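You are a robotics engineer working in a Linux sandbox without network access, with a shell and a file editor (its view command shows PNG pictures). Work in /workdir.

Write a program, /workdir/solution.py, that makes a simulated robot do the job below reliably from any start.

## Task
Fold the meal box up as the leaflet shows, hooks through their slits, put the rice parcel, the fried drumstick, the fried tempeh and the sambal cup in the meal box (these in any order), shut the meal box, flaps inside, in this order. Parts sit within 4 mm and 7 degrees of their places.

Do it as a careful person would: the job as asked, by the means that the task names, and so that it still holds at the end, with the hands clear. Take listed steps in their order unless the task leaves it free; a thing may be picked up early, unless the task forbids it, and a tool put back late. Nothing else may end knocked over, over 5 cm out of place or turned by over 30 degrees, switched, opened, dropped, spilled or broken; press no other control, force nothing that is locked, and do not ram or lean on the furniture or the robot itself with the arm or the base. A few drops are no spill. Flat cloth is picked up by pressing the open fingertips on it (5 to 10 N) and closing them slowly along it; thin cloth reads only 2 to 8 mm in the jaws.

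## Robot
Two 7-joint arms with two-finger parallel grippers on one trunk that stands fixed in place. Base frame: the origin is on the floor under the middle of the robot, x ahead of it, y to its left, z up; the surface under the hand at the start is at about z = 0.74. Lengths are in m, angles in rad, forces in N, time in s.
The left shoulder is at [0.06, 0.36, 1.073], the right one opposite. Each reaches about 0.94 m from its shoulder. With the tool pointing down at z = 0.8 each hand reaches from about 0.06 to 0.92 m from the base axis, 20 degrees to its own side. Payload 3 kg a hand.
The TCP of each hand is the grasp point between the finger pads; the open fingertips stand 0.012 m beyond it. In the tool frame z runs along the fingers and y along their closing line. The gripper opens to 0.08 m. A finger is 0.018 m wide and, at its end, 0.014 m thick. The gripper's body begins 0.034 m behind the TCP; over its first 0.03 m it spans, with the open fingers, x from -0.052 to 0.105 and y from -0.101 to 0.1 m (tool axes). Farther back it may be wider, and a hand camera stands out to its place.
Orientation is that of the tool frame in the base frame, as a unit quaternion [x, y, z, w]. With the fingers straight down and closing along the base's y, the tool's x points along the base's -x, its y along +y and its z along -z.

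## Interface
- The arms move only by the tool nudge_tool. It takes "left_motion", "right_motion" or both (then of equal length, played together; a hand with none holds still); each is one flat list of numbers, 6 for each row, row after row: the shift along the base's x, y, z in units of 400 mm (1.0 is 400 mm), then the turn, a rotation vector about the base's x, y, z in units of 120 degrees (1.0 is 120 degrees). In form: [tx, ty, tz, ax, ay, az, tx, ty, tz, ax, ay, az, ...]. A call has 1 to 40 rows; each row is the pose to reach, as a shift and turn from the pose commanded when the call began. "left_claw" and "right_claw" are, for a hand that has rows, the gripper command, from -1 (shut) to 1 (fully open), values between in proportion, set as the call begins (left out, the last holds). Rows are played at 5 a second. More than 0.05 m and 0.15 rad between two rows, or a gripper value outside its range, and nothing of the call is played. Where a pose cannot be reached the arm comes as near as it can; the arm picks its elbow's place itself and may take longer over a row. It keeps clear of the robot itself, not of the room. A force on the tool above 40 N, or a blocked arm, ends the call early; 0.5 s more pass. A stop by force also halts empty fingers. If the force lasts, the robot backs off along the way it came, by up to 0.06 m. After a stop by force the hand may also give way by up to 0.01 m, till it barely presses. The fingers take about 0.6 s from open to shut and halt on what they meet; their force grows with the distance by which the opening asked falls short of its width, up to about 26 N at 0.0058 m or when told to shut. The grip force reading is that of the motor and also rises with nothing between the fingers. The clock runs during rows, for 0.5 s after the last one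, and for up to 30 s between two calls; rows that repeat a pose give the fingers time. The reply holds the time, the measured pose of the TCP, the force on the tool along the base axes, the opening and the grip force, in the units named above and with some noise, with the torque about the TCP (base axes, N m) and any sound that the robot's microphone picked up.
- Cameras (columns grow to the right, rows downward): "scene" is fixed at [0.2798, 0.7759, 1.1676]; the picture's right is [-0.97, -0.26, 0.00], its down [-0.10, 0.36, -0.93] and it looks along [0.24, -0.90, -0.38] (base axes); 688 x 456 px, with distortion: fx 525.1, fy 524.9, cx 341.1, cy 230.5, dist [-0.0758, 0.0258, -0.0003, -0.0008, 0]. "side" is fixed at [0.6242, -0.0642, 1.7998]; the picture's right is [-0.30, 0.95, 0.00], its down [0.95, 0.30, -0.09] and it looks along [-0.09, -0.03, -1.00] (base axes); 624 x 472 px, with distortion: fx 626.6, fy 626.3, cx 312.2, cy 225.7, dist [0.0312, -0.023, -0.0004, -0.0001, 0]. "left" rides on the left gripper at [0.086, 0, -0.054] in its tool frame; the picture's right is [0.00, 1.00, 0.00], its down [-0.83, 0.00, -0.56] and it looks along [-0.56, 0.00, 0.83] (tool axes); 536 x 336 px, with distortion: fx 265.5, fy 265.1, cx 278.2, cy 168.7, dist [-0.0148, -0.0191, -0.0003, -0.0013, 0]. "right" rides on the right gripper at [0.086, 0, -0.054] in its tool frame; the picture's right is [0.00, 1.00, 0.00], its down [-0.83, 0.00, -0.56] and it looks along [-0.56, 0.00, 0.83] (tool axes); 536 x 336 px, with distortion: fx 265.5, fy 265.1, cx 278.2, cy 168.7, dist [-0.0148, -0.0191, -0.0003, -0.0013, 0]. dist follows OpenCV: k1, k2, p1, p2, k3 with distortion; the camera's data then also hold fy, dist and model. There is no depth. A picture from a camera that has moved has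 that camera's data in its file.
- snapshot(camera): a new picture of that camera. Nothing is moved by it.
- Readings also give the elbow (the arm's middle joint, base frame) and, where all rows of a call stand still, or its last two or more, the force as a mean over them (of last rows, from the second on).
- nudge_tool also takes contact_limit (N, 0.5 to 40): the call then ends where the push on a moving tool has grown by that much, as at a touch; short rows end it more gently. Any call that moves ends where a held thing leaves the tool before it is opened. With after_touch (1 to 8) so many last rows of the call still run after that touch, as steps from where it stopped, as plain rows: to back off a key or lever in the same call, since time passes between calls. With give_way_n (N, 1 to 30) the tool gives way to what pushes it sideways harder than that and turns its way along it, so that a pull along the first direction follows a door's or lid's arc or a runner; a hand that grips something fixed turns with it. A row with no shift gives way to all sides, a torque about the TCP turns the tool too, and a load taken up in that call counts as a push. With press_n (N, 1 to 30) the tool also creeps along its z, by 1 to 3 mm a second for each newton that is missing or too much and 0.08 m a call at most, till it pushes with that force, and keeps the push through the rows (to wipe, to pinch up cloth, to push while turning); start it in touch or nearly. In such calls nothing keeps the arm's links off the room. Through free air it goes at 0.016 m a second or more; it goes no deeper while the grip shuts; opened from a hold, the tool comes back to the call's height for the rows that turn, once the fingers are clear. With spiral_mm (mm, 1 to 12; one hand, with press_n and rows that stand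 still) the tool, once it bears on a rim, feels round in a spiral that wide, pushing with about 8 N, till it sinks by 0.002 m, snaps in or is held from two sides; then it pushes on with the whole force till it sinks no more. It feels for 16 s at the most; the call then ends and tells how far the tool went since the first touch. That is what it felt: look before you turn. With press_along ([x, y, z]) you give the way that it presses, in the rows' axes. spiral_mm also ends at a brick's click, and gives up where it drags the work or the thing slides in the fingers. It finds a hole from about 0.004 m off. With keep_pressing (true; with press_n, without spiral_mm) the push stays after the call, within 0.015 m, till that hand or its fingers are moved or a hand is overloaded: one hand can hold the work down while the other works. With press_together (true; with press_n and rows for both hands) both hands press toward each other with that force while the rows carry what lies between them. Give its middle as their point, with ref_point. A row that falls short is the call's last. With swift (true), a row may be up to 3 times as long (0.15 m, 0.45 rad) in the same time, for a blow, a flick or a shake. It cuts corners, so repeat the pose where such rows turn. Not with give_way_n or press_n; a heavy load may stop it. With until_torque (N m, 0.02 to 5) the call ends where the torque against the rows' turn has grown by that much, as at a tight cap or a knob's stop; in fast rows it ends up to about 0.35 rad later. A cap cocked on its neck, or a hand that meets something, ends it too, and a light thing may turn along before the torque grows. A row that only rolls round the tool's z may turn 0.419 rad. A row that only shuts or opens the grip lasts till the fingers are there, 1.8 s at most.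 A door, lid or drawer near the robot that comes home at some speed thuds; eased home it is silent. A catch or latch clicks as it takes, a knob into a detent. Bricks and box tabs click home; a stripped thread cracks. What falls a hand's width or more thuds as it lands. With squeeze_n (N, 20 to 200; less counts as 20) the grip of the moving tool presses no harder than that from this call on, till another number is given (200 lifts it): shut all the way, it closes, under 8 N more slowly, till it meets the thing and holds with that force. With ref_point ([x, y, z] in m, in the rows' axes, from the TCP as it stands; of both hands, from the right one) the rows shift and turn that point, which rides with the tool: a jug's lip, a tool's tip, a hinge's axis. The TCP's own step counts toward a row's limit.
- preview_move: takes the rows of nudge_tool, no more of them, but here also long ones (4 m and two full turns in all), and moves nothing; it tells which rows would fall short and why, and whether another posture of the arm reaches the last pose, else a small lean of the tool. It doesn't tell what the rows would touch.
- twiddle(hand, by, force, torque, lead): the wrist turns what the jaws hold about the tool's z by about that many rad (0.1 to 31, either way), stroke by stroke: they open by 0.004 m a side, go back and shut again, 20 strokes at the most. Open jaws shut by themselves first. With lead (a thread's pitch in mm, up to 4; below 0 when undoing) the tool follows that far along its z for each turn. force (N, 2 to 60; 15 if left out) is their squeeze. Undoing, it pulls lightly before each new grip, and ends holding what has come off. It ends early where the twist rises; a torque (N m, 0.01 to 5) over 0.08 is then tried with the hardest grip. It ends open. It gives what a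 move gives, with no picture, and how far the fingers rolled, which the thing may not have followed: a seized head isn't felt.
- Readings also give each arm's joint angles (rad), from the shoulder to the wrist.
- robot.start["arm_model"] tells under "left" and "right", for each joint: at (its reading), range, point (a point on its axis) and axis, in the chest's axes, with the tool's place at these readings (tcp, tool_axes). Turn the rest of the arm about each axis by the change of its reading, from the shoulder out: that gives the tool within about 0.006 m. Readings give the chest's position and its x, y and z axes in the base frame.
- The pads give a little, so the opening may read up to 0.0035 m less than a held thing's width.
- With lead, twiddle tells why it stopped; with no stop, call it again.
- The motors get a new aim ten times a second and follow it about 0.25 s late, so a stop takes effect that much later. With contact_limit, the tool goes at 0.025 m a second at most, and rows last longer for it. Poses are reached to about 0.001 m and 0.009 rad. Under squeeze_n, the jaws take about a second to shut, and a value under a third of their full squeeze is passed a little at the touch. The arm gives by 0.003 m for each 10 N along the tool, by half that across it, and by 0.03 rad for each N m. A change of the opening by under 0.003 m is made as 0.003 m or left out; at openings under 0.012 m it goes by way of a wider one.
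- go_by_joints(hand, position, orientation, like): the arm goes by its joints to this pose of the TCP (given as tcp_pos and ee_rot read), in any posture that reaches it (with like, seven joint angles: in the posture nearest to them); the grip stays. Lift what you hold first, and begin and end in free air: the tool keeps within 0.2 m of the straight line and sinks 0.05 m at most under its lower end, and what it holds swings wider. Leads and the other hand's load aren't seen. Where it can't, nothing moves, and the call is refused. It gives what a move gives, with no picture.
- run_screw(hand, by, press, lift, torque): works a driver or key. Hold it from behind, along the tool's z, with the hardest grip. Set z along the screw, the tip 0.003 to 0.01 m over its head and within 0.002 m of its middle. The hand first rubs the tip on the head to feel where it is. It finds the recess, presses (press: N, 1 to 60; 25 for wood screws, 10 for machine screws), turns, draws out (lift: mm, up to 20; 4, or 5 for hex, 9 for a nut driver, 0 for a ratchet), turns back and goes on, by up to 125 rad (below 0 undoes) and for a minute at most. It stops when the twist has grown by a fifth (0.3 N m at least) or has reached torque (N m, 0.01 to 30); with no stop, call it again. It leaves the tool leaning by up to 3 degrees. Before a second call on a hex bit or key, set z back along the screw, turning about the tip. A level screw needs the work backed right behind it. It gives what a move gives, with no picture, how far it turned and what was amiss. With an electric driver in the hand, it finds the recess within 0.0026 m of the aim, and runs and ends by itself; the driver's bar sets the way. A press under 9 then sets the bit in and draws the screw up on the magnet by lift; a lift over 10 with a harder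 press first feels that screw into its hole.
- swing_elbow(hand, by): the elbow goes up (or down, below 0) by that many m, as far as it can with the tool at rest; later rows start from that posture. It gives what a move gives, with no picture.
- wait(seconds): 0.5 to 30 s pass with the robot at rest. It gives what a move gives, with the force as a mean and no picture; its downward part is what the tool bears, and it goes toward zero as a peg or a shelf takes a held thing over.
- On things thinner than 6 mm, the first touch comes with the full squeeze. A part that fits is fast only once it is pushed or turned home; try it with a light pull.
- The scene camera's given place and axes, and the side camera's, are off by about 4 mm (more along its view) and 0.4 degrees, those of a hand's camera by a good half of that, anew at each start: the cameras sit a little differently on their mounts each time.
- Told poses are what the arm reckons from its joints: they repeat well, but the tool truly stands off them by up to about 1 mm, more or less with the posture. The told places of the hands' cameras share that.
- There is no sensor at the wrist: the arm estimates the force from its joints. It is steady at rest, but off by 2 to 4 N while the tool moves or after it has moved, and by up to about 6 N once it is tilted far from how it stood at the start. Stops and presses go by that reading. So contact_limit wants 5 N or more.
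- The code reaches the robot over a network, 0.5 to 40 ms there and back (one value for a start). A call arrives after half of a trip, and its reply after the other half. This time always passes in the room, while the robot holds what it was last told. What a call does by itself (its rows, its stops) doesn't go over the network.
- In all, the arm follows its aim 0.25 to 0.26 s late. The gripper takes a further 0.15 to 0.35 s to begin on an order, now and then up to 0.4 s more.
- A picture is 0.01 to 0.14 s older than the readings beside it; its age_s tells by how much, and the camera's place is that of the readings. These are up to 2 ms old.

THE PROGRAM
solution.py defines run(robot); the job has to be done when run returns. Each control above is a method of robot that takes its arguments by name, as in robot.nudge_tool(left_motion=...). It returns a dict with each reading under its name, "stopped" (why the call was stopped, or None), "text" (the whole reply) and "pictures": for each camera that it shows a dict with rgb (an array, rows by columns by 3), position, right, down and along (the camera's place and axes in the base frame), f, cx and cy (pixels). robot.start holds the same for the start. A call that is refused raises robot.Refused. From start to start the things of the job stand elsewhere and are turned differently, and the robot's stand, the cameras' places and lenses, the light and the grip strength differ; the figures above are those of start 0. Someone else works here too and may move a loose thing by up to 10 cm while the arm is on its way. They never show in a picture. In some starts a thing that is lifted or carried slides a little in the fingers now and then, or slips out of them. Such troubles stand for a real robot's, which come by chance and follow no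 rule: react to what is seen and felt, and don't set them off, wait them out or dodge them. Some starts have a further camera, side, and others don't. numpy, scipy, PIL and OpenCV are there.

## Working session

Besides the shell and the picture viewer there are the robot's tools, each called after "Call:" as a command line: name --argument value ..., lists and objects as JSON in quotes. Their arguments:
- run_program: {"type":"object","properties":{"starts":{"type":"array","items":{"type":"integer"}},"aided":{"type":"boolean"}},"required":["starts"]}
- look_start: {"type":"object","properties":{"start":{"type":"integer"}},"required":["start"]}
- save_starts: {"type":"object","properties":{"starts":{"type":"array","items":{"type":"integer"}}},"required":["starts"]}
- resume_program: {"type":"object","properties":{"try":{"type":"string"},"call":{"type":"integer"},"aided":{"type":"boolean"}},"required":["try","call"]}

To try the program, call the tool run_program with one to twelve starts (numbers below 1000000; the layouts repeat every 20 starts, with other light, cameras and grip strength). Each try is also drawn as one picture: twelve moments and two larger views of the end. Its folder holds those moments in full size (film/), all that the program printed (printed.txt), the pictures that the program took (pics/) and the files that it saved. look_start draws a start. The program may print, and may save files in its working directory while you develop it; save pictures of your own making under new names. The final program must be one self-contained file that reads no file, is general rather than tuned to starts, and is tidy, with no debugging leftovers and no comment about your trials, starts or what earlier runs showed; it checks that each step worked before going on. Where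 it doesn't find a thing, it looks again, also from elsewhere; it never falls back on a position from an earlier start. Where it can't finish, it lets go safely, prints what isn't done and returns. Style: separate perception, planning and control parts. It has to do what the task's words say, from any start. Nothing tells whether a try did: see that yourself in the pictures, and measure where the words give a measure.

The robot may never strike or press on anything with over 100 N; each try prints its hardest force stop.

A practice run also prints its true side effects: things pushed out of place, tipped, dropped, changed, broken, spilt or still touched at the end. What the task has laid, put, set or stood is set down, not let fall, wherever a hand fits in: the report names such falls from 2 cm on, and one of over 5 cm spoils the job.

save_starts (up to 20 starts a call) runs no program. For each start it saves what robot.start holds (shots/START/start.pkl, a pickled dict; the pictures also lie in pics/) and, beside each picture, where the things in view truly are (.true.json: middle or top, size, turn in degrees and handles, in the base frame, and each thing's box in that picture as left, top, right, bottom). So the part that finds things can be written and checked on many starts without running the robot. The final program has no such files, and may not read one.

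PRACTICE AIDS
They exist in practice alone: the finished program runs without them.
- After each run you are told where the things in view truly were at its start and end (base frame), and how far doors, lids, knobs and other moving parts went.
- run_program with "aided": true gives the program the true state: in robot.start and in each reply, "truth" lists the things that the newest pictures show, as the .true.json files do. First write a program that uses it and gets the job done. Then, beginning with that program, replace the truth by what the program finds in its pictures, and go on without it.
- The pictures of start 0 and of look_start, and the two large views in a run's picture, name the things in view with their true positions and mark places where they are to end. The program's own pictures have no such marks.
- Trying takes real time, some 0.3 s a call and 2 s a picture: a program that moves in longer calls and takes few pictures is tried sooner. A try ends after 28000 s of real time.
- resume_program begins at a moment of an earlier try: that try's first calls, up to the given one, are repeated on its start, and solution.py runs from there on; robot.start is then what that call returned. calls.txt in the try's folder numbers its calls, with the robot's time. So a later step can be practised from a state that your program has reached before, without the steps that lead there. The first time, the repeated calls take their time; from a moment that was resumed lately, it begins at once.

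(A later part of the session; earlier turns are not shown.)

View /workdir/tmp/all_side.png

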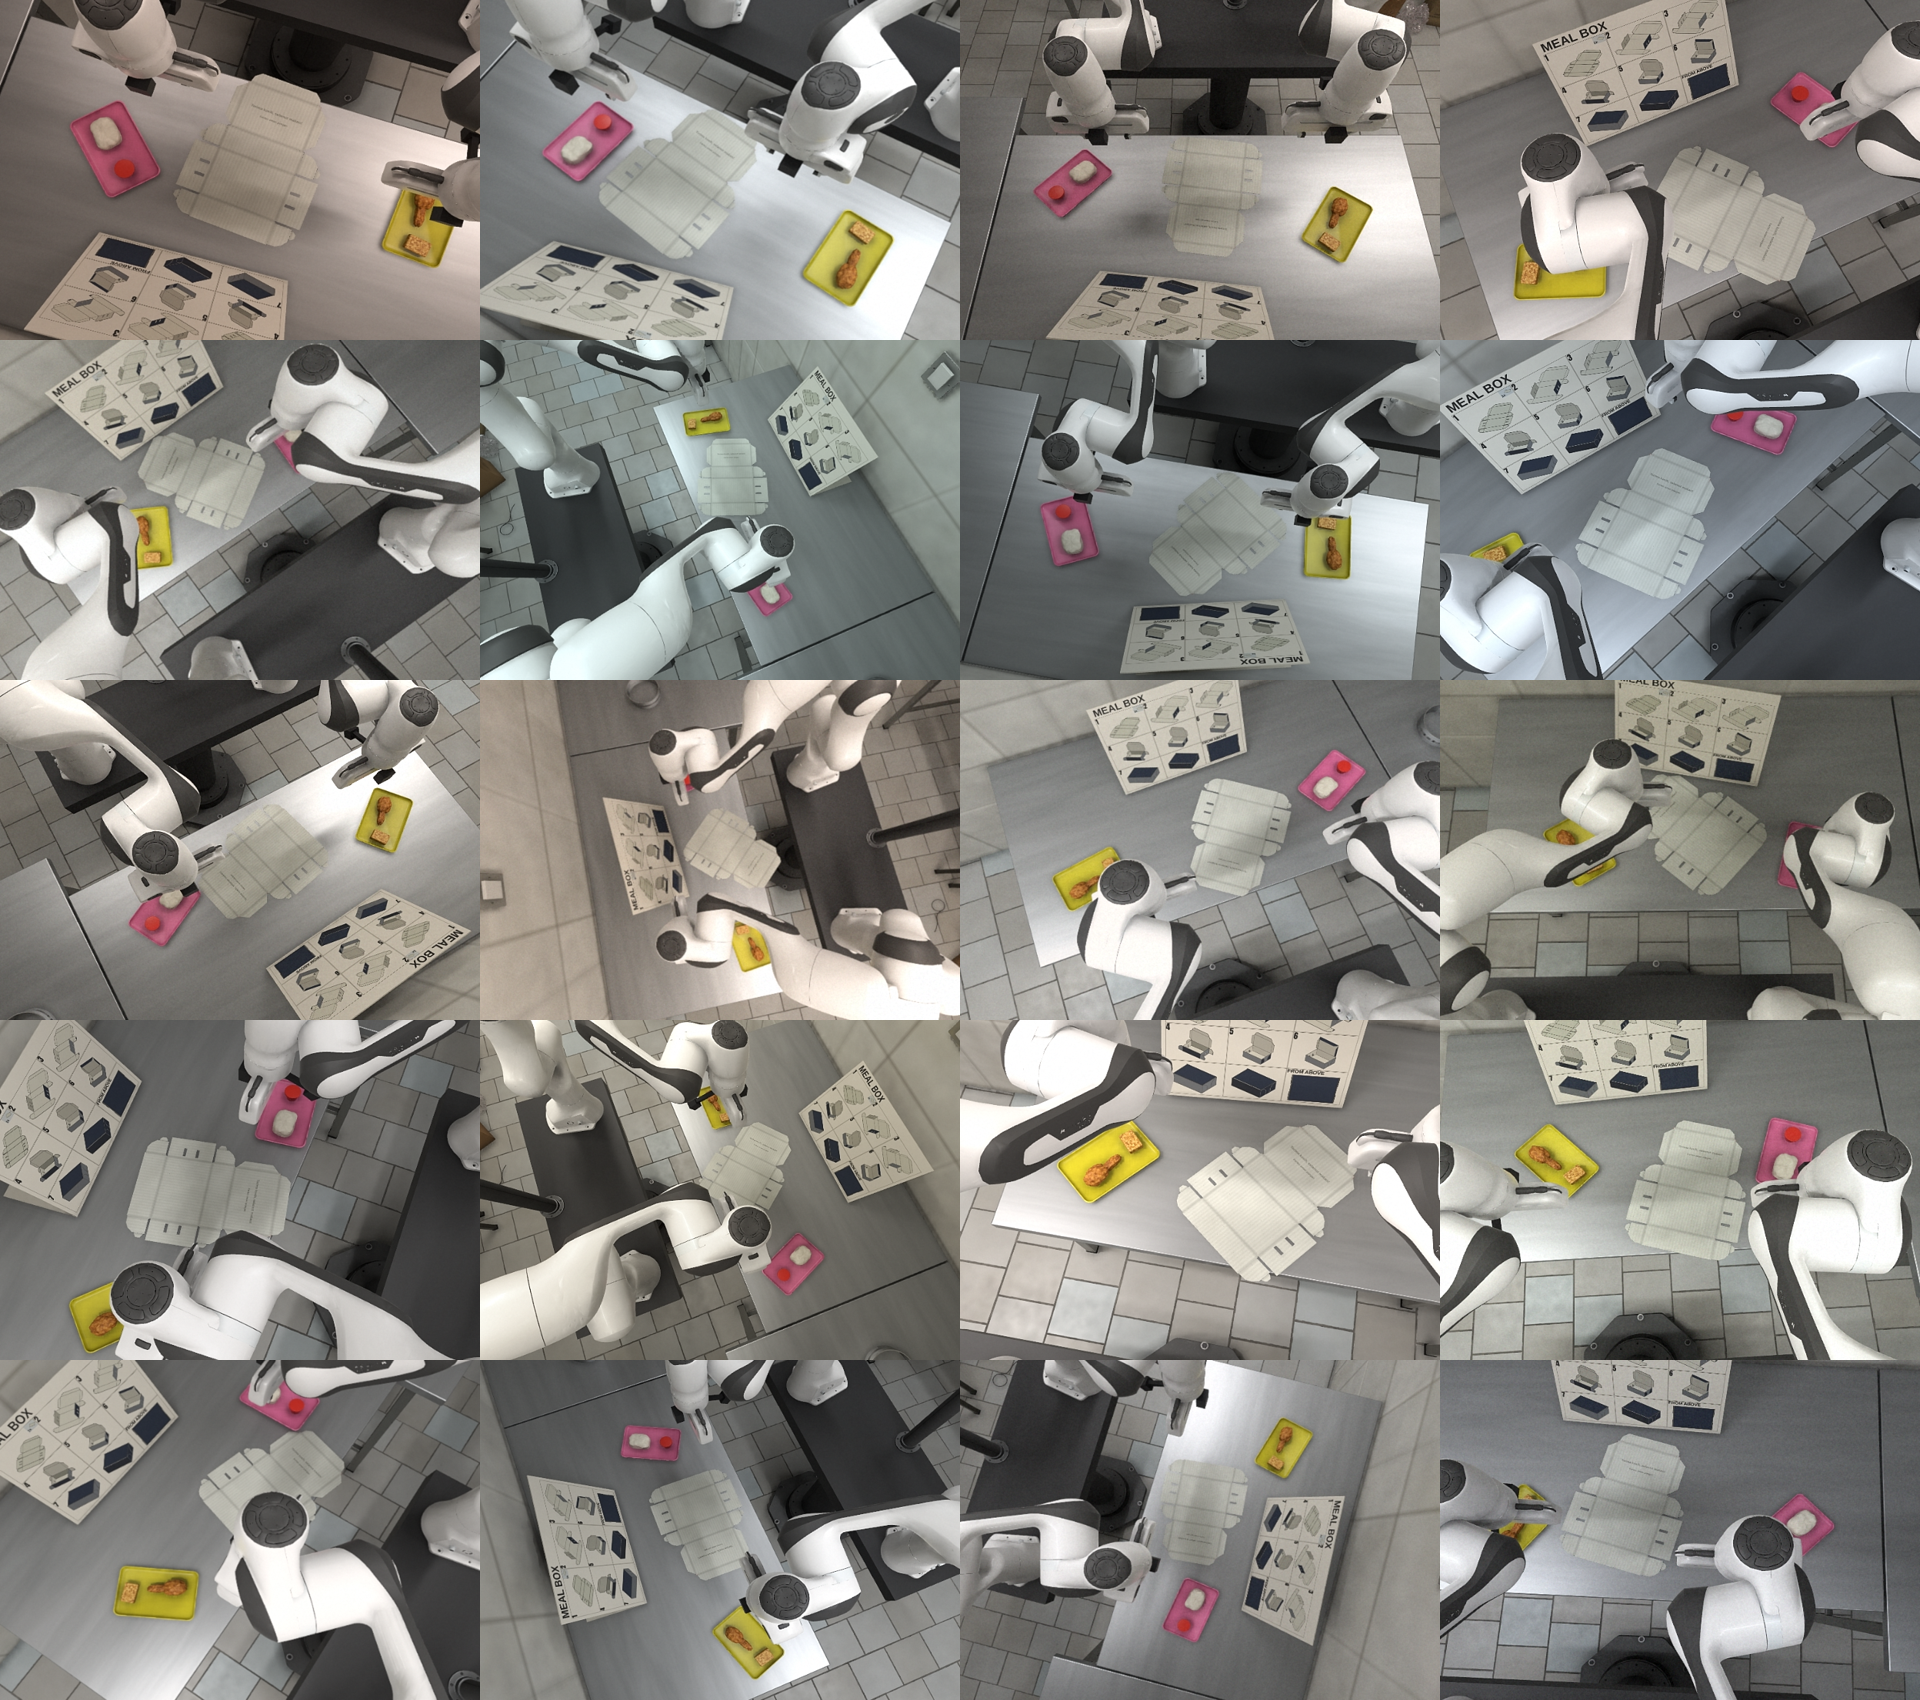

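View /workdir/tmp/all_scene.png

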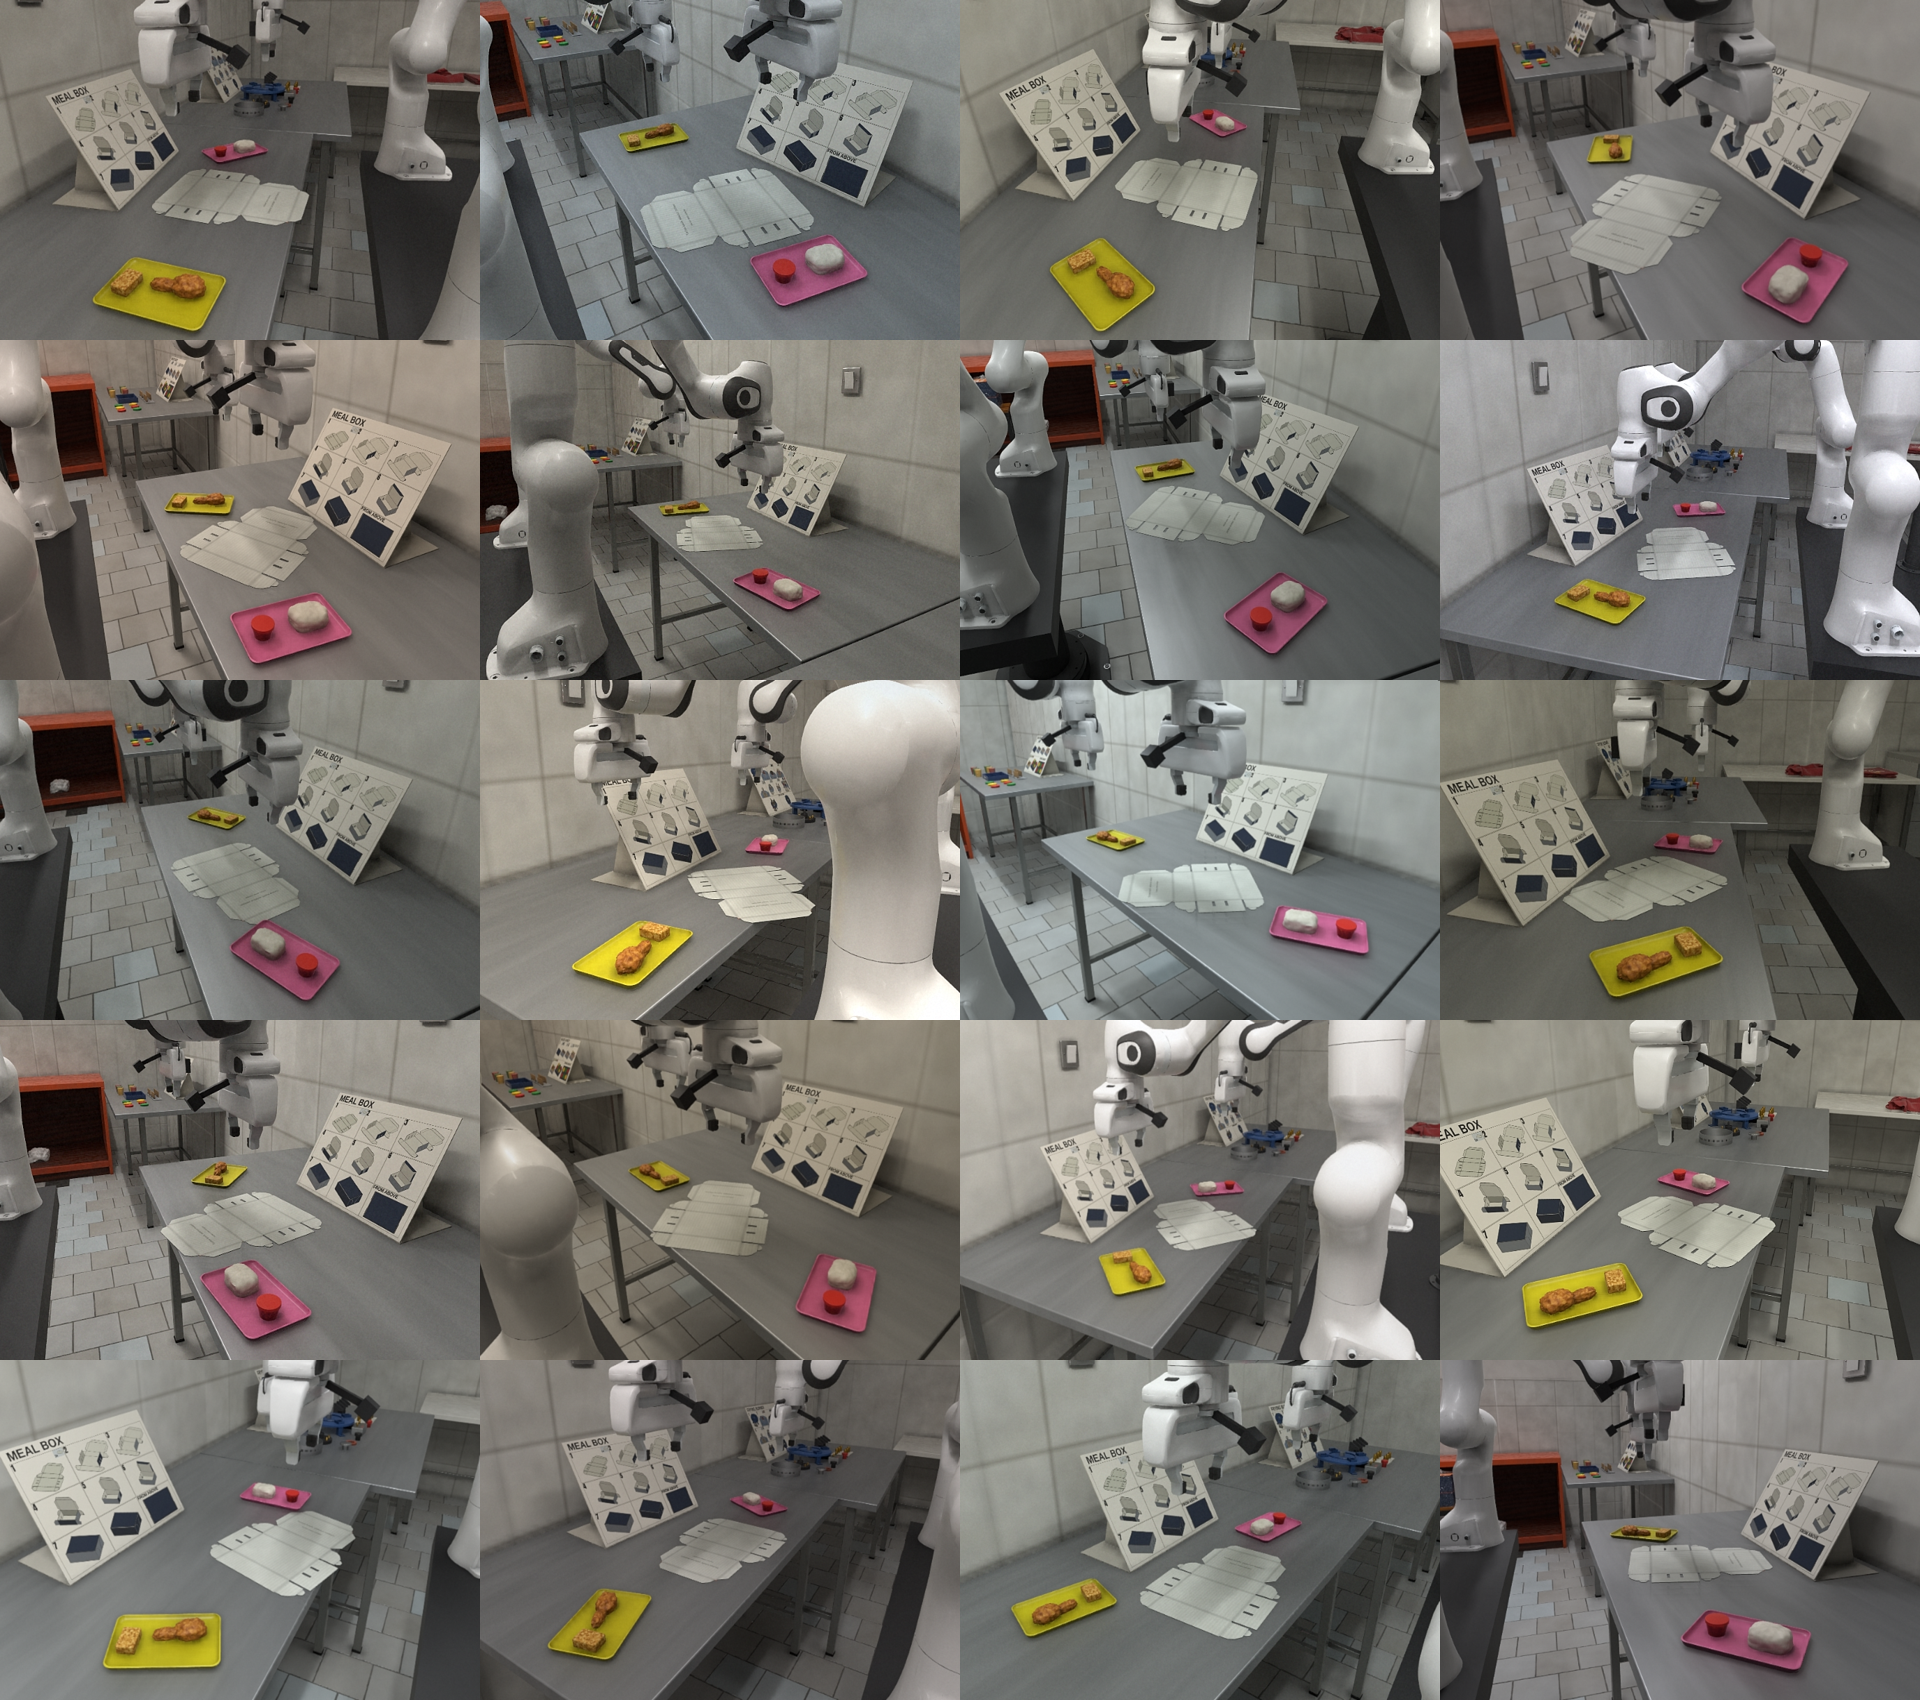

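```bash
cd /workdir; cat > tmp/geo.py <<'E'
import json,glob,numpy as np,pickle,collections
G=collections.defaultdict(lambda: collections.defaultdict(list))
for s in range(20):
    T={}
    for f in glob.glob(f'shots/{s}/pics/*.true.json'):
        for t in json.load(open(f))['things']: T[t['name']]=t
    b=T['meal box'];c=np.array(b['centre']);a=np.radians(b['yaw'])
    R=np.array([[np.cos(a),-np.sin(a),0],[np.sin(a),np.cos(a),0],[0,0,1]])
    for n,t in T.items():
        if 'moves' in t:
            G[n]['c'].append((np.array(t['centre'])-c)@R*1000)
            G[n]['p'].append((np.array(t['pivot'])-c)@R*1000)
            G[n]['a'].append((np.array(t['axis']))@R)
            G[n]['now'].append(t['now'])
            G[n]['so'].append(t['shut_open'])
            if 'handles' in t: G[n]['h'].append((np.array(t['handles'][0])-c)@R*1000)
        elif not n in ('meal box','rice parcel','fried drumstick','fried tempeh','sambal cup','yellow tray','pink tray','meal box inside'): print(s,t)
np.set_printoptions(precision=1,suppress=True)
for n in sorted(G):
    print(n,len(G[n]['c']),{k:np.mean(v,0) for k,v in G[n].items()}, max(G[n]['now']),min(G[n]['now']))
E
python3 tmp/geo.py; for s in 1 2 3 4 5 6 7; do cat shots/$s/pics/000_left.json; echo; python3 -c "
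from PIL import Image
print([Image.open('shots/$s/pics/000_%s.png'%c).size for c in ['left','right','scene','side']])"; done
```

```text
9 {'name': 'leaflet', 'centre': [0.763, -0.118, 0.873], 'size': [0.42, 0.193, 0.265], 'yaw': -86.0, 'tilt': 0, 'foot_top_z': [0.74, 1.005], 'box': [-10, 84, 233, 355]}
meal box back left corner tab 12 {'c': array([-108.7,   85.4,    0. ]), 'p': array([-90.2,  87.8,   0. ]), 'a': array([-0.,  1.,  0.]), 'now': np.float64(0.0), 'so': array([90.,  0.])} 0.0 0.0
meal box back left hook 14 {'c': array([-135. ,   76.4,    0. ]), 'p': array([-129.9,   76.5,    0. ]), 'a': array([0., 1., 0.]), 'now': np.float64(0.0), 'so': array([90.,  0.])} 0.0 0.0
meal box back right corner tab 8 {'c': array([109.4,  85.4,   0. ]), 'p': array([90.6, 87.7,  0. ]), 'a': array([-0., -1.,  0.]), 'now': np.float64(0.0), 'so': array([90.,  0.])} 0.0 0.0
meal box back right hook 8 {'c': array([135.5,  75.7,   0. ]), 'p': array([130.7,  75.8,   0. ]), 'a': array([-0., -1.,  0.]), 'now': np.float64(0.0), 'so': array([90.,  0.])} 0.0 0.0
meal box back wall 8 {'c': array([ 0., 87.,  0.]), 'p': array([ 0. , 58.2,  0. ]), 'a': array([ 1., -0.,  0.]), 'now': np.float64(0.0), 'so': array([90.,  0.])} -0.0 -0.0
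meal box front left corner tab 10 {'c': array([-108.9,  -85.1,    0. ]), 'p': array([-90.3, -87.4,   0. ]), 'a': array([0., 1., 0.]), 'now': np.float64(0.0), 'so': array([90.,  0.])} 0.0 0.0
meal box front left hook 8 {'c': array([-135.3,  -75.7,    0. ]), 'p': array([-130.2,  -75.9,    0. ]), 'a': array([0., 1., 0.]), 'now': np.float64(0.0), 'so': array([90.,  0.])} 0.0 0.0
meal box front right corner tab 12 {'c': array([108.9, -85.3,   0. ]), 'p': array([ 90.3, -87.4,   0. ]), 'a': array([ 0., -1.,  0.]), 'now': np.float64(0.0), 'so': array([90.,  0.])} 0.0 0.0
meal box front right hook 12 {'c': array([135. , -76.2,   0. ]), 'p': array([130.2, -76.1,   0. ]), 'a': array([-0., -1.,  0.]), 'now': np.float64(0.0), 'so': array([90.,  0.])} 0.0 0.0
meal box front wall 10 {'c': array([  0.2, -86.8,   0. ]), 'p': array([  0.1, -58.3,   0. ]), 'a': array([-1.,  0.,  0.]), 'now': np.float64(0.0), 'so': array([90.,  0.])} -0.0 -0.0
meal box left lid wing 11 {'c': array([-95.5, 172.9,   0. ]), 'p': array([-85.6, 172.5,   0. ]), 'a': array([-0.,  1.,  0.]), 'now': np.float64(0.0), 'so': array([90.,  0.]), 'h': array([-98.6, 172.9,   0. ])} 0.0 0.0
meal box left wall 15 {'c': array([-117.1,    0.3,    0. ]), 'p': array([-88.1,   0.2,   0. ]), 'a': array([0., 1., 0.]), 'now': np.float64(0.0), 'so': array([90.,  0.]), 'h': array([-136.9,    0.2,    0. ])} 0.0 0.0
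meal box lid 12 {'c': array([  0.1, 173.2,   0. ]), 'p': array([  0.2, 115.9,   0. ]), 'a': array([1., 0., 0.]), 'now': np.float64(0.0), 'so': array([90.,  0.])} -0.0 -0.0
meal box right lid wing 9 {'c': array([ 96.1, 172.7,   0. ]), 'p': array([ 86.4, 172.4,   0. ]), 'a': array([-0., -1.,  0.]), 'now': np.float64(0.0), 'so': array([90.,  0.]), 'h': array([ 99.4, 172.9,   0. ])} 0.0 0.0
meal box right wall 10 {'c': array([117.5,  -0.1,   0. ]), 'p': array([88.3, -0.1,  0. ]), 'a': array([-0., -1.,  0.]), 'now': np.float64(0.0), 'so': array([90.,  0.]), 'h': array([137.2,  -0.2,   0. ])} 0.0 0.0
meal box tuck flap 10 {'c': array([ -0.2, 243.9,   0. ]), 'p': array([ -0.1, 230.5,   0. ]), 'a': array([1., 0., 0.]), 'now': np.float64(0.0), 'so': array([90.,  0.]), 'h': array([  0.1, 250.4,   0. ])} 0.0 0.0
{"position": [0.3949, 0.0641, 1.0635], "right": [-0.0012, 1.0, 0.0006], "down": [0.8272, 0.0006, 0.5619], "along": [0.5619, 0.0012, -0.8272], "f": 265.5, "cx": 278.2, "cy": 168.7, "fy": 265.1, "dist": [-0.0148, -0.0191, -0.0003, -0.0013, 0], "model": "radial", "age_s": 0.041}
[(536, 336), (536, 336), (688, 456), (624, 472)]
{"position": [0.5076, 0.1401, 1.088], "right": [0.001, 1.0, 0.0011], "down": [0.827, -0.0014, 0.5623], "along": [0.5623, 0.0004, -0.827], "f": 265.5, "cx": 278.2, "cy": 168.7, "fy": 265.1, "dist": [-0.0148, -0.0191, -0.0003, -0.0013, 0], "model": "radial", "age_s": 0.051}
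[(536, 336), (536, 336), (688, 456), (624, 472)]
{"position": [0.4742, 0.2237, 1.0634], "right": [0.0007, 1.0, 0.0007], "down": [0.8268, -0.0011, 0.5625], "along": [0.5625, 0.0001, -0.8268], "f": 265.5, "cx": 278.2, "cy": 168.7, "fy": 265.1, "dist": [-0.0148, -0.0191, -0.0003, -0.0013, 0], "model": "radial", "age_s": 0.044}
[(536, 336), (536, 336), (688, 456), (624, 472)]
{"position": [0.4916, 0.3195, 1.0548], "right": [-0.0003, 1.0, -0.0017], "down": [0.8265, 0.0012, 0.5629], "along": [0.5629, -0.0012, -0.8265], "f": 265.5, "cx": 278.2, "cy": 168.7, "fy": 265.1, "dist": [-0.0148, -0.0191, -0.0003, -0.0013, 0], "model": "radial", "age_s": 0.024}
[(536, 336), (536, 336), (688, 456), (624, 472)]
{"position": [0.5054, 0.3713, 1.0748], "right": [-0.0007, 1.0, -0.0002], "down": [0.8279, 0.0007, 0.5608], "along": [0.5608, 0.0002, -0.8279], "f": 265.5, "cx": 278.2, "cy": 168.7, "fy": 265.1, "dist": [-0.0148, -0.0191, -0.0003, -0.0013, 0], "model": "radial", "age_s": 0.04}
[(536, 336), (536, 336), (688, 456), (624, 472)]
{"position": [0.3973, 0.0391, 1.0398], "right": [-0.0004, 1.0, 0.0004], "down": [0.8266, 0.0002, 0.5627], "along": [0.5627, 0.0006, -0.8266], "f": 265.5, "cx": 278.2, "cy": 168.7, "fy": 265.1, "dist": [-0.0148, -0.0191, -0.0003, -0.0013, 0], "model": "radial", "age_s": 0.02}
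[(536, 336), (536, 336), (688, 456), (624, 472)]
{"position": [0.4928, 0.3491, 1.0387], "right": [-0.0003, 1.0, -0.0013], "down": [0.8262, 0.001, 0.5633], "along": [0.5633, -0.0009, -0.8262], "f": 265.5, "cx": 278.2, "cy": 168.7, "fy": 265.1, "dist": [-0.0148, -0.0191, -0.0003, -0.0013, 0], "model": "radial", "age_s": 0.019}
[(536, 336), (536, 336), (688, 456), (624, 472)]
```

Call:
look_start --start 15

```text
time: 0.0
left_tcp_pos: [0.5342, 0.1053, 1.0433]
left_ee_rot: [0.0, 1.0, 0.0, 0.0]
left_contact_force: [0.0, 0.0, 0.0]
left_torque: [0.0, 0.0, 0.0]
left_finger_gap: 0.0799
left_grasp_force: 0.0
left_joint angles: [0.377, 0.0, 0.115, 2.143, 0.0, 0.998, 0.494]
left_elbow: [0.1328, 0.321, 1.389]
right_tcp_pos: [0.5109, -0.4061, 1.0598]
right_ee_rot: [-0.001, 1.0, 0.0, 0.001]
right_contact_force: [0.0, 0.0, 0.0]
right_torque: [0.0, 0.0, 0.0]
right_finger_gap: 0.0799
right_grasp_force: 0.1
right_joint angles: [-0.115, -0.269, 0.012, 2.398, 0.003, 1.012, -0.106]
right_elbow: [0.0561, -0.3591, 1.4]
chest position: [-0.0001, -0.0001, 1.073]
chest axes: [[1.0, 0.0, 0.0], [0.0, 1.0, 0.0], [0.0, 0.0, 1.0]]
pictures: runs/002_start15/pics/000_scene.png, runs/002_start15/pics/000_right.png, runs/002_start15/pics/000_left.png, runs/002_start15/pics/000_side.png
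```

```bash
cd /workdir; mkdir -p dev; cat > dev/lib0.py <<'E'
import numpy as np, cv2, pickle, time
from scipy.spatial.transform import Rotation as Rot, Slerp
np.set_printoptions(precision=4, suppress=True, linewidth=170)
DOWN=np.diag([-1.,1,-1])
def rz(a): return Rot.from_euler('z',a,degrees=True).as_matrix()
def ry(a): return Rot.from_euler('y',a,degrees=True).as_matrix()
def rx(a): return Rot.from_euler('x',a,degrees=True).as_matrix()
class Arms:
    def __init__(s,robot):
        s.r=robot; s.last=robot.start; s.cmd={}
        for h in('left','right'): s.sync(h)
    def meas(s,h): return np.array(s.last[h+'_tcp_pos']),Rot.from_quat(s.last[h+'_ee_rot']).as_matrix()
    def sync(s,h): s.cmd[h]=s.meas(h)
    def play(s,paths,claw={},**kw):
        n=max(len(p) for p in paths.values())
        paths={h:list(p)+[p[-1]]*(n-len(p)) for h,p in paths.items()}
        for i in range(0,n,40):
            a=dict(kw)
            for h,p in paths.items():
                p0,R0=s.cmd[h]; rows=[]
                for q,R in p[i:i+40]:
                    rows+=list((q-p0)/0.4)+list(Rot.from_matrix(R@R0.T).as_rotvec()/np.radians(120))
                a[h+'_motion']=[float(x) for x in rows]
                if h in claw: a[h+'_claw']=claw[h]
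            s.last=s.r.nudge_tool(**a)
            if s.last['stopped']:
                print('STOP',s.last['stopped'])
                for h in paths: s.sync(h)
                return False
            for h,p in paths.items(): s.cmd[h]=p[i:i+40][-1]
        return True
    def line(s,a,b,n):
        sl=Slerp([0,1],Rot.from_matrix([a[1],b[1]]))
        return [(a[0]+(np.array(b[0])-a[0])*t,sl(t).as_matrix()) for t in np.arange(1,n+1)/n]
    def go(s,step=0.04,astep=0.14,claw={},kw={},**g):
        n=1
        for h,(p,R) in g.items():
            n=max(n,int(np.ceil(np.linalg.norm(np.array(p)-s.cmd[h][0])/step)),int(np.ceil(Rot.from_matrix(R@s.cmd[h][1].T).magnitude()/astep)))
        return s.play({h:s.line(s.cmd[h],g[h],n) for h in g},claw,**kw)
E
cat > dev/e1.py <<'E'
def run(robot):
    A=Arms(robot)
    A.go(left=((0.45,0.25,1.05),DOWN),right=((0.58,-0.2,1.02),ry(-25)@DOWN))
    print(A.last['text']); print(A.last.keys(), list(A.last['pictures'].keys()))
    r=robot.snapshot(camera='right'); print(r.keys(), r['text'])
    for t in r['truth']: print(t)
    for y in (-0.08,-0.2,-0.32):
        for x,z in ((0.74,0.99),(0.70,0.92),(0.67,0.85)):
            A.go(right=((x,y,z),ry(-25)@DOWN))
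            r=robot.snapshot(camera='right')
E
cat dev/lib0.py dev/e1.py > solution.py
```

```text
(no output)
```

View /workdir/runs/002_start15/pics/000_scene.png

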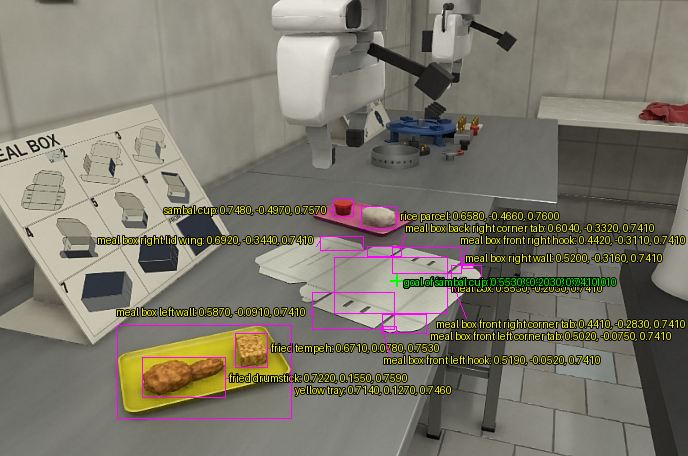

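Call:
run_program --starts '[15]' --aided true

```text
start 15: the program ran to its end; ended at 13 s after 20 calls; force stops 0; side effects: none; picture: runs/003_start15/film.png
truly, at the start (base frame, m): meal box middle [0.553, -0.203, 0.741], turned -106.0 degrees; rice parcel middle [0.658, -0.466, 0.76], turned 67.0 degrees; meal box inside top [0.553, -0.203, 0.741], turned -106.0 degrees; fried drumstick middle [0.722, 0.155, 0.759], turned -38.0 degrees; fried tempeh middle [0.671, 0.078, 0.753], turned -52.0 degrees; sambal cup middle [0.748, -0.497, 0.757], turned 71.0 degrees; meal box right wall middle [0.52, -0.316, 0.741], turned to 0.0 degrees (shut 90.0, open 0.0); meal box back right hook middle [0.588, -0.354, 0.741], turned to 0.0 degrees (shut 90.0, open 0.0); meal box front right hook middle [0.442, -0.311, 0.741], turned to 0.0 degrees (shut 90.0, open 0.0); meal box back right corner tab middle [0.604, -0.332, 0.741], turned to 0.0 degrees (shut 90.0, open 0.0); meal box front left hook middle [0.519, -0.052, 0.741], turned to 0.0 degrees (shut 90.0, open 0.0); meal box front right corner tab middle [0.441, -0.283, 0.741], turned to 0.0 degrees (shut 90.0, open 0.0); yellow tray middle [0.714, 0.127, 0.746], turned -46.0 degrees; meal box front left corner tab middle [0.502, -0.075, 0.741], turned to 0.0 degrees (shut 90.0, open 0.0); meal box left wall middle [0.587, -0.091, 0.741], turned to 0.0 degrees (shut 90.0, open 0.0); meal box right lid wing middle [0.692, -0.344, 0.741], turned to 0.0 degrees (shut 90.0, open 0.0)
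truly, at the end (base frame, m): meal box middle [0.553, -0.203, 0.741], turned -106.0 degrees; rice parcel middle [0.658, -0.466, 0.76], turned 67.0 degrees; meal box inside top [0.553, -0.203, 0.741], turned -106.0 degrees; fried drumstick middle [0.722, 0.155, 0.759], turned -38.0 degrees; fried tempeh middle [0.671, 0.078, 0.753], turned -52.0 degrees; sambal cup middle [0.748, -0.497, 0.757], turned 71.0 degrees; meal box right lid wing middle [0.692, -0.344, 0.741], turned to 0.0 degrees (shut 90.0, open 0.0); meal box back right corner tab middle [0.604, -0.332, 0.741], turned to 0.0 degrees (shut 90.0, open 0.0); meal box lid middle [0.719, -0.252, 0.741], turned to -0.0 degrees (shut 90.0, open 0.0); meal box back right hook middle [0.588, -0.354, 0.741], turned to 0.0 degrees (shut 90.0, open 0.0); meal box back wall middle [0.637, -0.228, 0.741], turned to -0.0 degrees (shut 90.0, open 0.0); meal box tuck flap middle [0.787, -0.272, 0.741], turned to 0.0 degrees (shut 90.0, open 0.0); meal box right wall middle [0.52, -0.316, 0.741], turned to 0.0 degrees (shut 90.0, open 0.0); pink tray middle [0.696, -0.479, 0.746], turned 71.0 degrees; meal box left lid wing middle [0.746, -0.16, 0.741], turned to 0.0 degrees (shut 90.0, open 0.0); meal box back left corner tab middle [0.666, -0.123, 0.741], turned to 0.0 degrees (shut 90.0, open 0.0)
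truly, parts that move: meal box right wall turns from 90 (shut) to 0 (open) degrees: 0 at the start, 0 to 0 on the way, 0 at the end; meal box back right hook turns from 90 (shut) to 0 (open) degrees: 0 at the start, 0 to 0 on the way, 0 at the end; meal box front right hook turns from 90 (shut) to 0 (open) degrees: 0 at the start, 0 to 0 on the way, 0 at the end; meal box back right corner tab turns from 90 (shut) to 0 (open) degrees: 0 at the start, 0 to 0 on the way, 0 at the end; meal box front left hook turns from 90 (shut) to 0 (open) degrees: 0 at the start, 0 to 0 on the way, 0 at the end; meal box front right corner tab turns from 90 (shut) to 0 (open) degrees: 0 at the start, 0 to 0 on the way, 0 at the end; meal box front left corner tab turns from 90 (shut) to 0 (open) degrees: 0 at the start, 0 to 0 on the way, 0 at the end; meal box left wall turns from 90 (shut) to 0 (open) degrees: 0 at the start, 0 to 0 on the way, 0 at the end
ilt': 0, 'foot_top_z': [0.744, 0.776]}
{'name': 'meal box inside', 'top': [0.553, -0.203, 0.741], 'size': [0.151, 0.103], 'yaw': -106.0}
{'name': 'fried drumstick', 'centre': [0.722, 0.155, 0.759], 'size': [0.042, 0.103, 0.03], 'yaw': -38.0, 'tilt': 0, 'foot_top_z': [0.744, 0.774]}
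{'name': 'fried tempeh', 'centre': [0.671, 0.078, 0.753], 'size': [0.05, 0.034, 0.018], 'yaw': -52.0, 'tilt': 0, 'foot_top_z': [0.744, 0.762]}
{'name': 'sambal cup', 'centre': [0.748, -0.497, 0.757], 'size': [0.043, 0.043, 0.026], 'yaw': 71.0, 'tilt': 0, 'foot_top_z': [0.744, 0.77]}
{'name': 'meal box back wall', 'centre': [0.637, -0.228, 0.741], 'moves': 'turns', 'axis': [-0.28, -0.96, 0.0], 'pivot': [0.609, -0.22, 0.741], 'now': -0.0, 'shut_open': [90.0, 0.0]}
{'name': 'meal box left wall', 'centre': [0.587, -0.091, 0.741], 'handles': [[0.592, -0.072, 0.741]], 'moves': 'turns', 'axis': [0.96, -0.28, 0.0], 'pivot': [0.578, -0.119, 0.741], 'now': 0.0, 'shut_open': [90.0, 0.0]}
{'name': 'meal box front wall', 'centre': [0.47, -0.179, 0.741], 'moves': 'turns', 'axis': [0.28, 0.96, 0.0], 'pivot': [0.498, -0.187, 0.741], 'now': -0.0, 'shut_open': [90.0, 0.0]}
{'name': 'meal box back left corner tab', 'centre': [0.666, -0.123, 0.741], 'moves': 'turns', 'axis': [0.96, -0.28, 0.0], 'pivot': [0.663, -0.142, 0.741], 'now': 0.0, 'shut_open': [90.0, 0.0]}
{'name': 'meal box right wall', 'centre': [0.52, -0.316, 0.741], 'handles': [[0.515, -0.335, 0.741]], 'moves': 'turns', 'axis': [-0.96, 0.28, 0.0], 'pivot': [0.528, -0.288, 0.741], 'now': 0.0, 'shut_open': [90.0, 0.0]}
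{'name': 'meal box back right corner tab', 'centre': [0.604, -0.332, 0.741], 'moves': 'turns', 'axis': [-0.96, 0.28, 0.0], 'pivot': [0.612, -0.315, 0.741], 'now': 0.0, 'shut_open': [90.0, 0.0]}
{'name': 'meal box back left hook', 'centre': [0.665, -0.095, 0.741], 'moves': 'turns', 'axis': [0.96, -0.28, 0.0], 'pivot': [0.663, -0.1, 0.741], 'now': 0.0, 'shut_open': [90.0, 0.0]}
{'name': 'meal box front left corner tab', 'centre': [0.502, -0.075, 0.741], 'moves': 'turns', 'axis': [0.96, -0.28, 0.0], 'pivot': [0.495, -0.092, 0.741], 'now': 0.0, 'shut_open': [90.0, 0.0]}
{'name': 'meal box lid', 'centre': [0.719, -0.252, 0.741], 'moves': 'turns', 'axis': [-0.28, -0.96, 0.0], 'pivot': [0.664, -0.236, 0.741], 'now': -0.0, 'shut_open': [90.0, 0.0]}
{'name': 'meal box back right hook', 'centre': [0.588, -0.354, 0.741], 'moves': 'turns', 'axis': [-0.96, 0.28, 0.0], 'pivot': [0.59, -0.35, 0.741], 'now': 0.0, 'shut_open': [90.0, 0.0]}
```

```bash
cd /workdir; ls runs/003_start15 runs/003_start15/*/; head -c 2500 runs/003_start15/printed.txt; cat runs/003_start15/calls.txt | cut -c1-200
```

```text
runs/003_start15:
calls.txt
film
film.png
pics
printed.txt
solution.py

runs/003_start15/film/:
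00_0s.png
01_0s.png
02_5s.png
03_5s.png
04_5s.png
05_5s.png
06_11s.png
07_11s.png
08_11s.png
09_11s.png
10_13s.png
11_13s.png

runs/003_start15/pics/:
000_left.json
000_left.png
000_right.json
000_right.png
000_scene.json
000_scene.png
000_side.json
000_side.png
002_right.json
002_right.png
004_right.json
004_right.png
006_right.json
006_right.png
009_right.json
009_right.png
011_right.json
011_right.png
013_right.json
013_right.png
015_right.json
015_right.png
018_right.json
018_right.png
020_right.json
020_right.png
022_right.json
022_right.png
time: 1.7
left_tcp_pos: [0.4493, 0.2502, 1.0503]
left_ee_rot: [0.0, 1.0, -0.001, 0.001]
left_contact_force: [0.2, -0.8, 0.1]
left_torque: [0.13, -0.04, -0.05]
left_finger_gap: 0.0799
left_grasp_force: 0.1
left_joint angles: [0.281, -0.414, -0.007, 2.557, -0.002, 0.997, 0.274]
left_elbow: [0.01, 0.3749, 1.395]
right_tcp_pos: [0.5798, -0.2003, 1.0195]
right_ee_rot: [0.0, 0.977, -0.002, 0.214]
right_contact_force: [-0.8, -1.5, 2.5]
right_torque: [-0.02, 0.06, 0.2]
right_finger_gap: 0.0799
right_grasp_force: 0.0
right_joint angles: [-0.038, -0.087, 0.339, 2.454, -0.279, 0.372, 0.545]
right_elbow: [0.111, -0.335, 1.3949]
left joints allow a turn about the tool's z of: [4.712, -1.92]
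right joints allow a turn about the tool's z of: [1.571, -4.189]
chest position: [-0.0001, -0.0002, 1.073]
chest axes: [[1.0, 0.0, 0.0], [0.0, 1.0, 0.0001], [0.0, -0.0001, 1.0]]
dict_keys(['stopped', 'text', 'time', 'left_tcp_pos', 'left_ee_rot', 'left_contact_force', 'left_torque', 'left_finger_gap', 'left_grasp_force', 'left_joint angles', 'left_elbow', 'right_tcp_pos', 'right_ee_rot', 'right_contact_force', 'right_torque', 'right_finger_gap', 'right_grasp_force', 'right_joint angles', 'right_elbow', "left joints allow a turn about the tool's z of", "right joints allow a turn about the tool's z of", 'chest position', 'chest axes', 'truth', 'pictures']) []
dict_keys(['stopped', 'text', 'taken', 'truth', 'pictures']) taken
{'name': 'meal box', 'centre': [0.553, -0.203, 0.741], 'size': [0.176, 0.116, 0.002], 'yaw': -106.0, 'tilt': 0, 'foot_top_z': [0.74, 0.741]}
{'name': 'rice parcel', 'centre': [0.658, -0.466, 0.76], 'size': [0.056, 0.075, 0.032], 'yaw': 67.0, 'tilt': 0, 'foot_top_z': [0.744, 0.776]}
{'name': 'meal box inside', 'top': [0.553, -0.203, 0.741], 'size': [0.151, 0.103], 'yaw': -106.0}
{'name': 'fried drumstick', 'centre': [0.722, 0.155, 0.759], 'size': [0.042, 0.103, 0.03], 'yaw': -38.0, 'tilt': 0, 'foot_top_z': [0.744, 0.774]}
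{'name': 'fried tempeh', 'centre': [0.671, 0.078, 0.753], 'size': [0.05, 0.034, 0.018], 'yaw': -52.0, 'tilt': 0, 'foot_top_z': [0.744, 0.762]}
{'name': 'sambal cup', 'centre': [0.748, -0.497, 0.757], 'size': [0.043, 0.043, 0.026], 'yaw': 71.0, 'tilt': 0, 'foot_top_z': [0.744, 0.77]}
{'name': 'meal box back wall', 'centre': [0.637, -0.228, 0.741], 'moves': 'turns', 'axis': [-0.28, -0.96, 0.0], 'pivot': [0.609, -0.22, 0.741], 'now': -0.0, 'shut_open': [90.0, 0.0]}
{'name': 'meal box left wall', 'centre': [0.587, -0.091, 0.741], 'handles': [[0.592, -1 1.7 s nudge_tool
2 1.7 s snapshot
3 3.5 s nudge_tool
4 3.5 s snapshot
5 4.6 s nudge_tool
6 4.6 s snapshot
7 5.5 s nudge_tool
8 5.5 s snapshot
9 7.0 s nudge_tool
10 7.0 s snapshot
11 8.1 s nudge_tool
12 8.1 s snapshot
13 9.0 s nudge_tool
14 9.0 s snapshot
15 10.7 s nudge_tool
16 10.7 s snapshot
17 11.8 s nudge_tool
18 11.8 s snapshot
19 12.7 s nudge_tool
20 12.7 s snapshot
```

View /workdir/runs/003_start15/film.png

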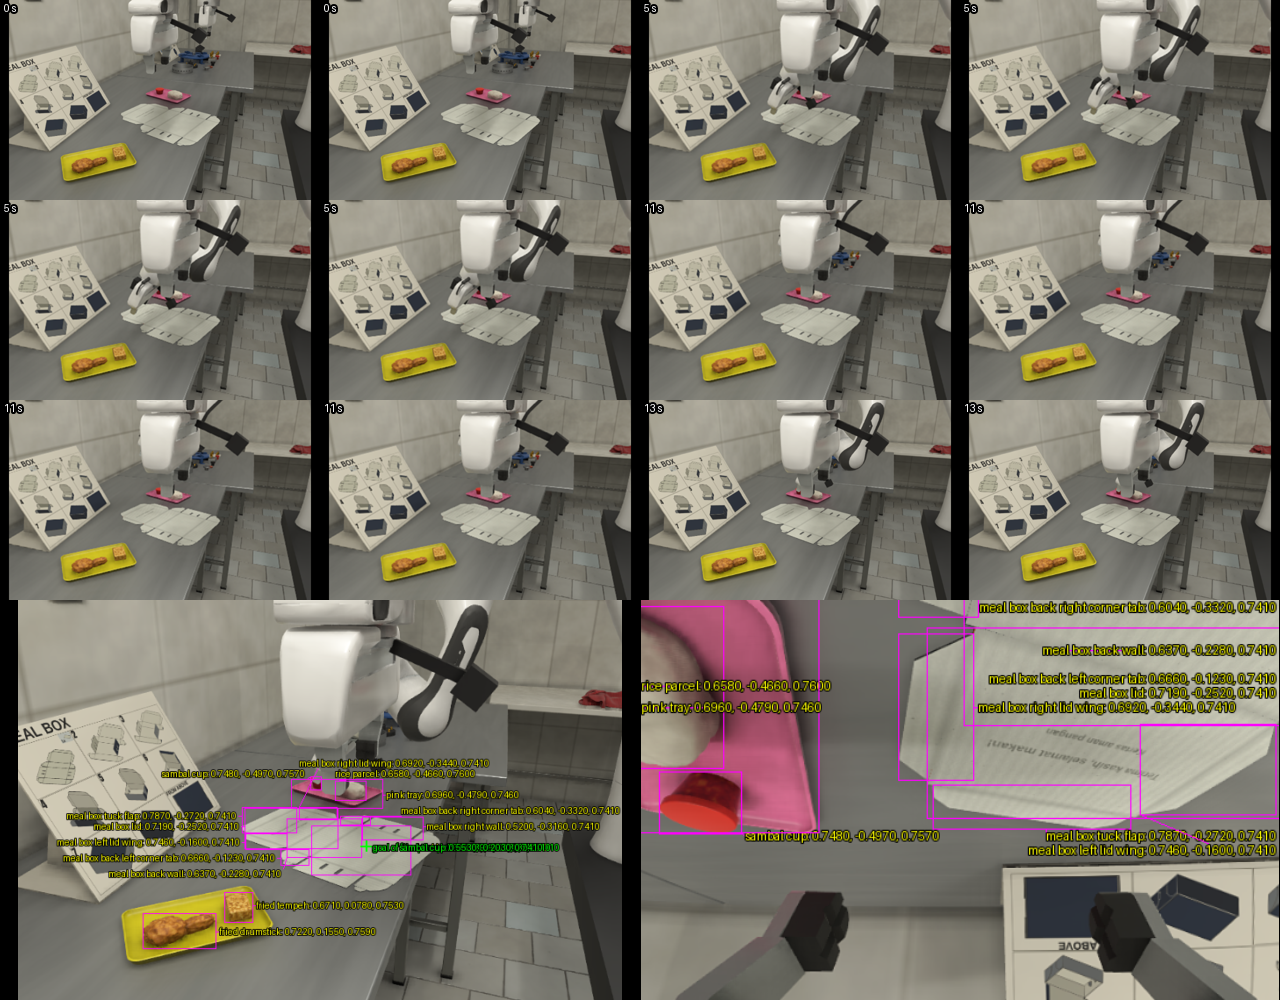

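```bash
cd /workdir; python3 -c "
from PIL import Image
fs=['004','006','011','013']
M=Image.new('RGB',(536*2,336*2))
for i,f in enumerate(fs): M.paste(Image.open(f'runs/003_start15/pics/{f}_right.png').rotate(180),(536*(i%2),336*(i//2)))
M.resize((1920,1204),Image.LANCZOS).save('tmp/a.png')
"
```

```text
(no output)
```

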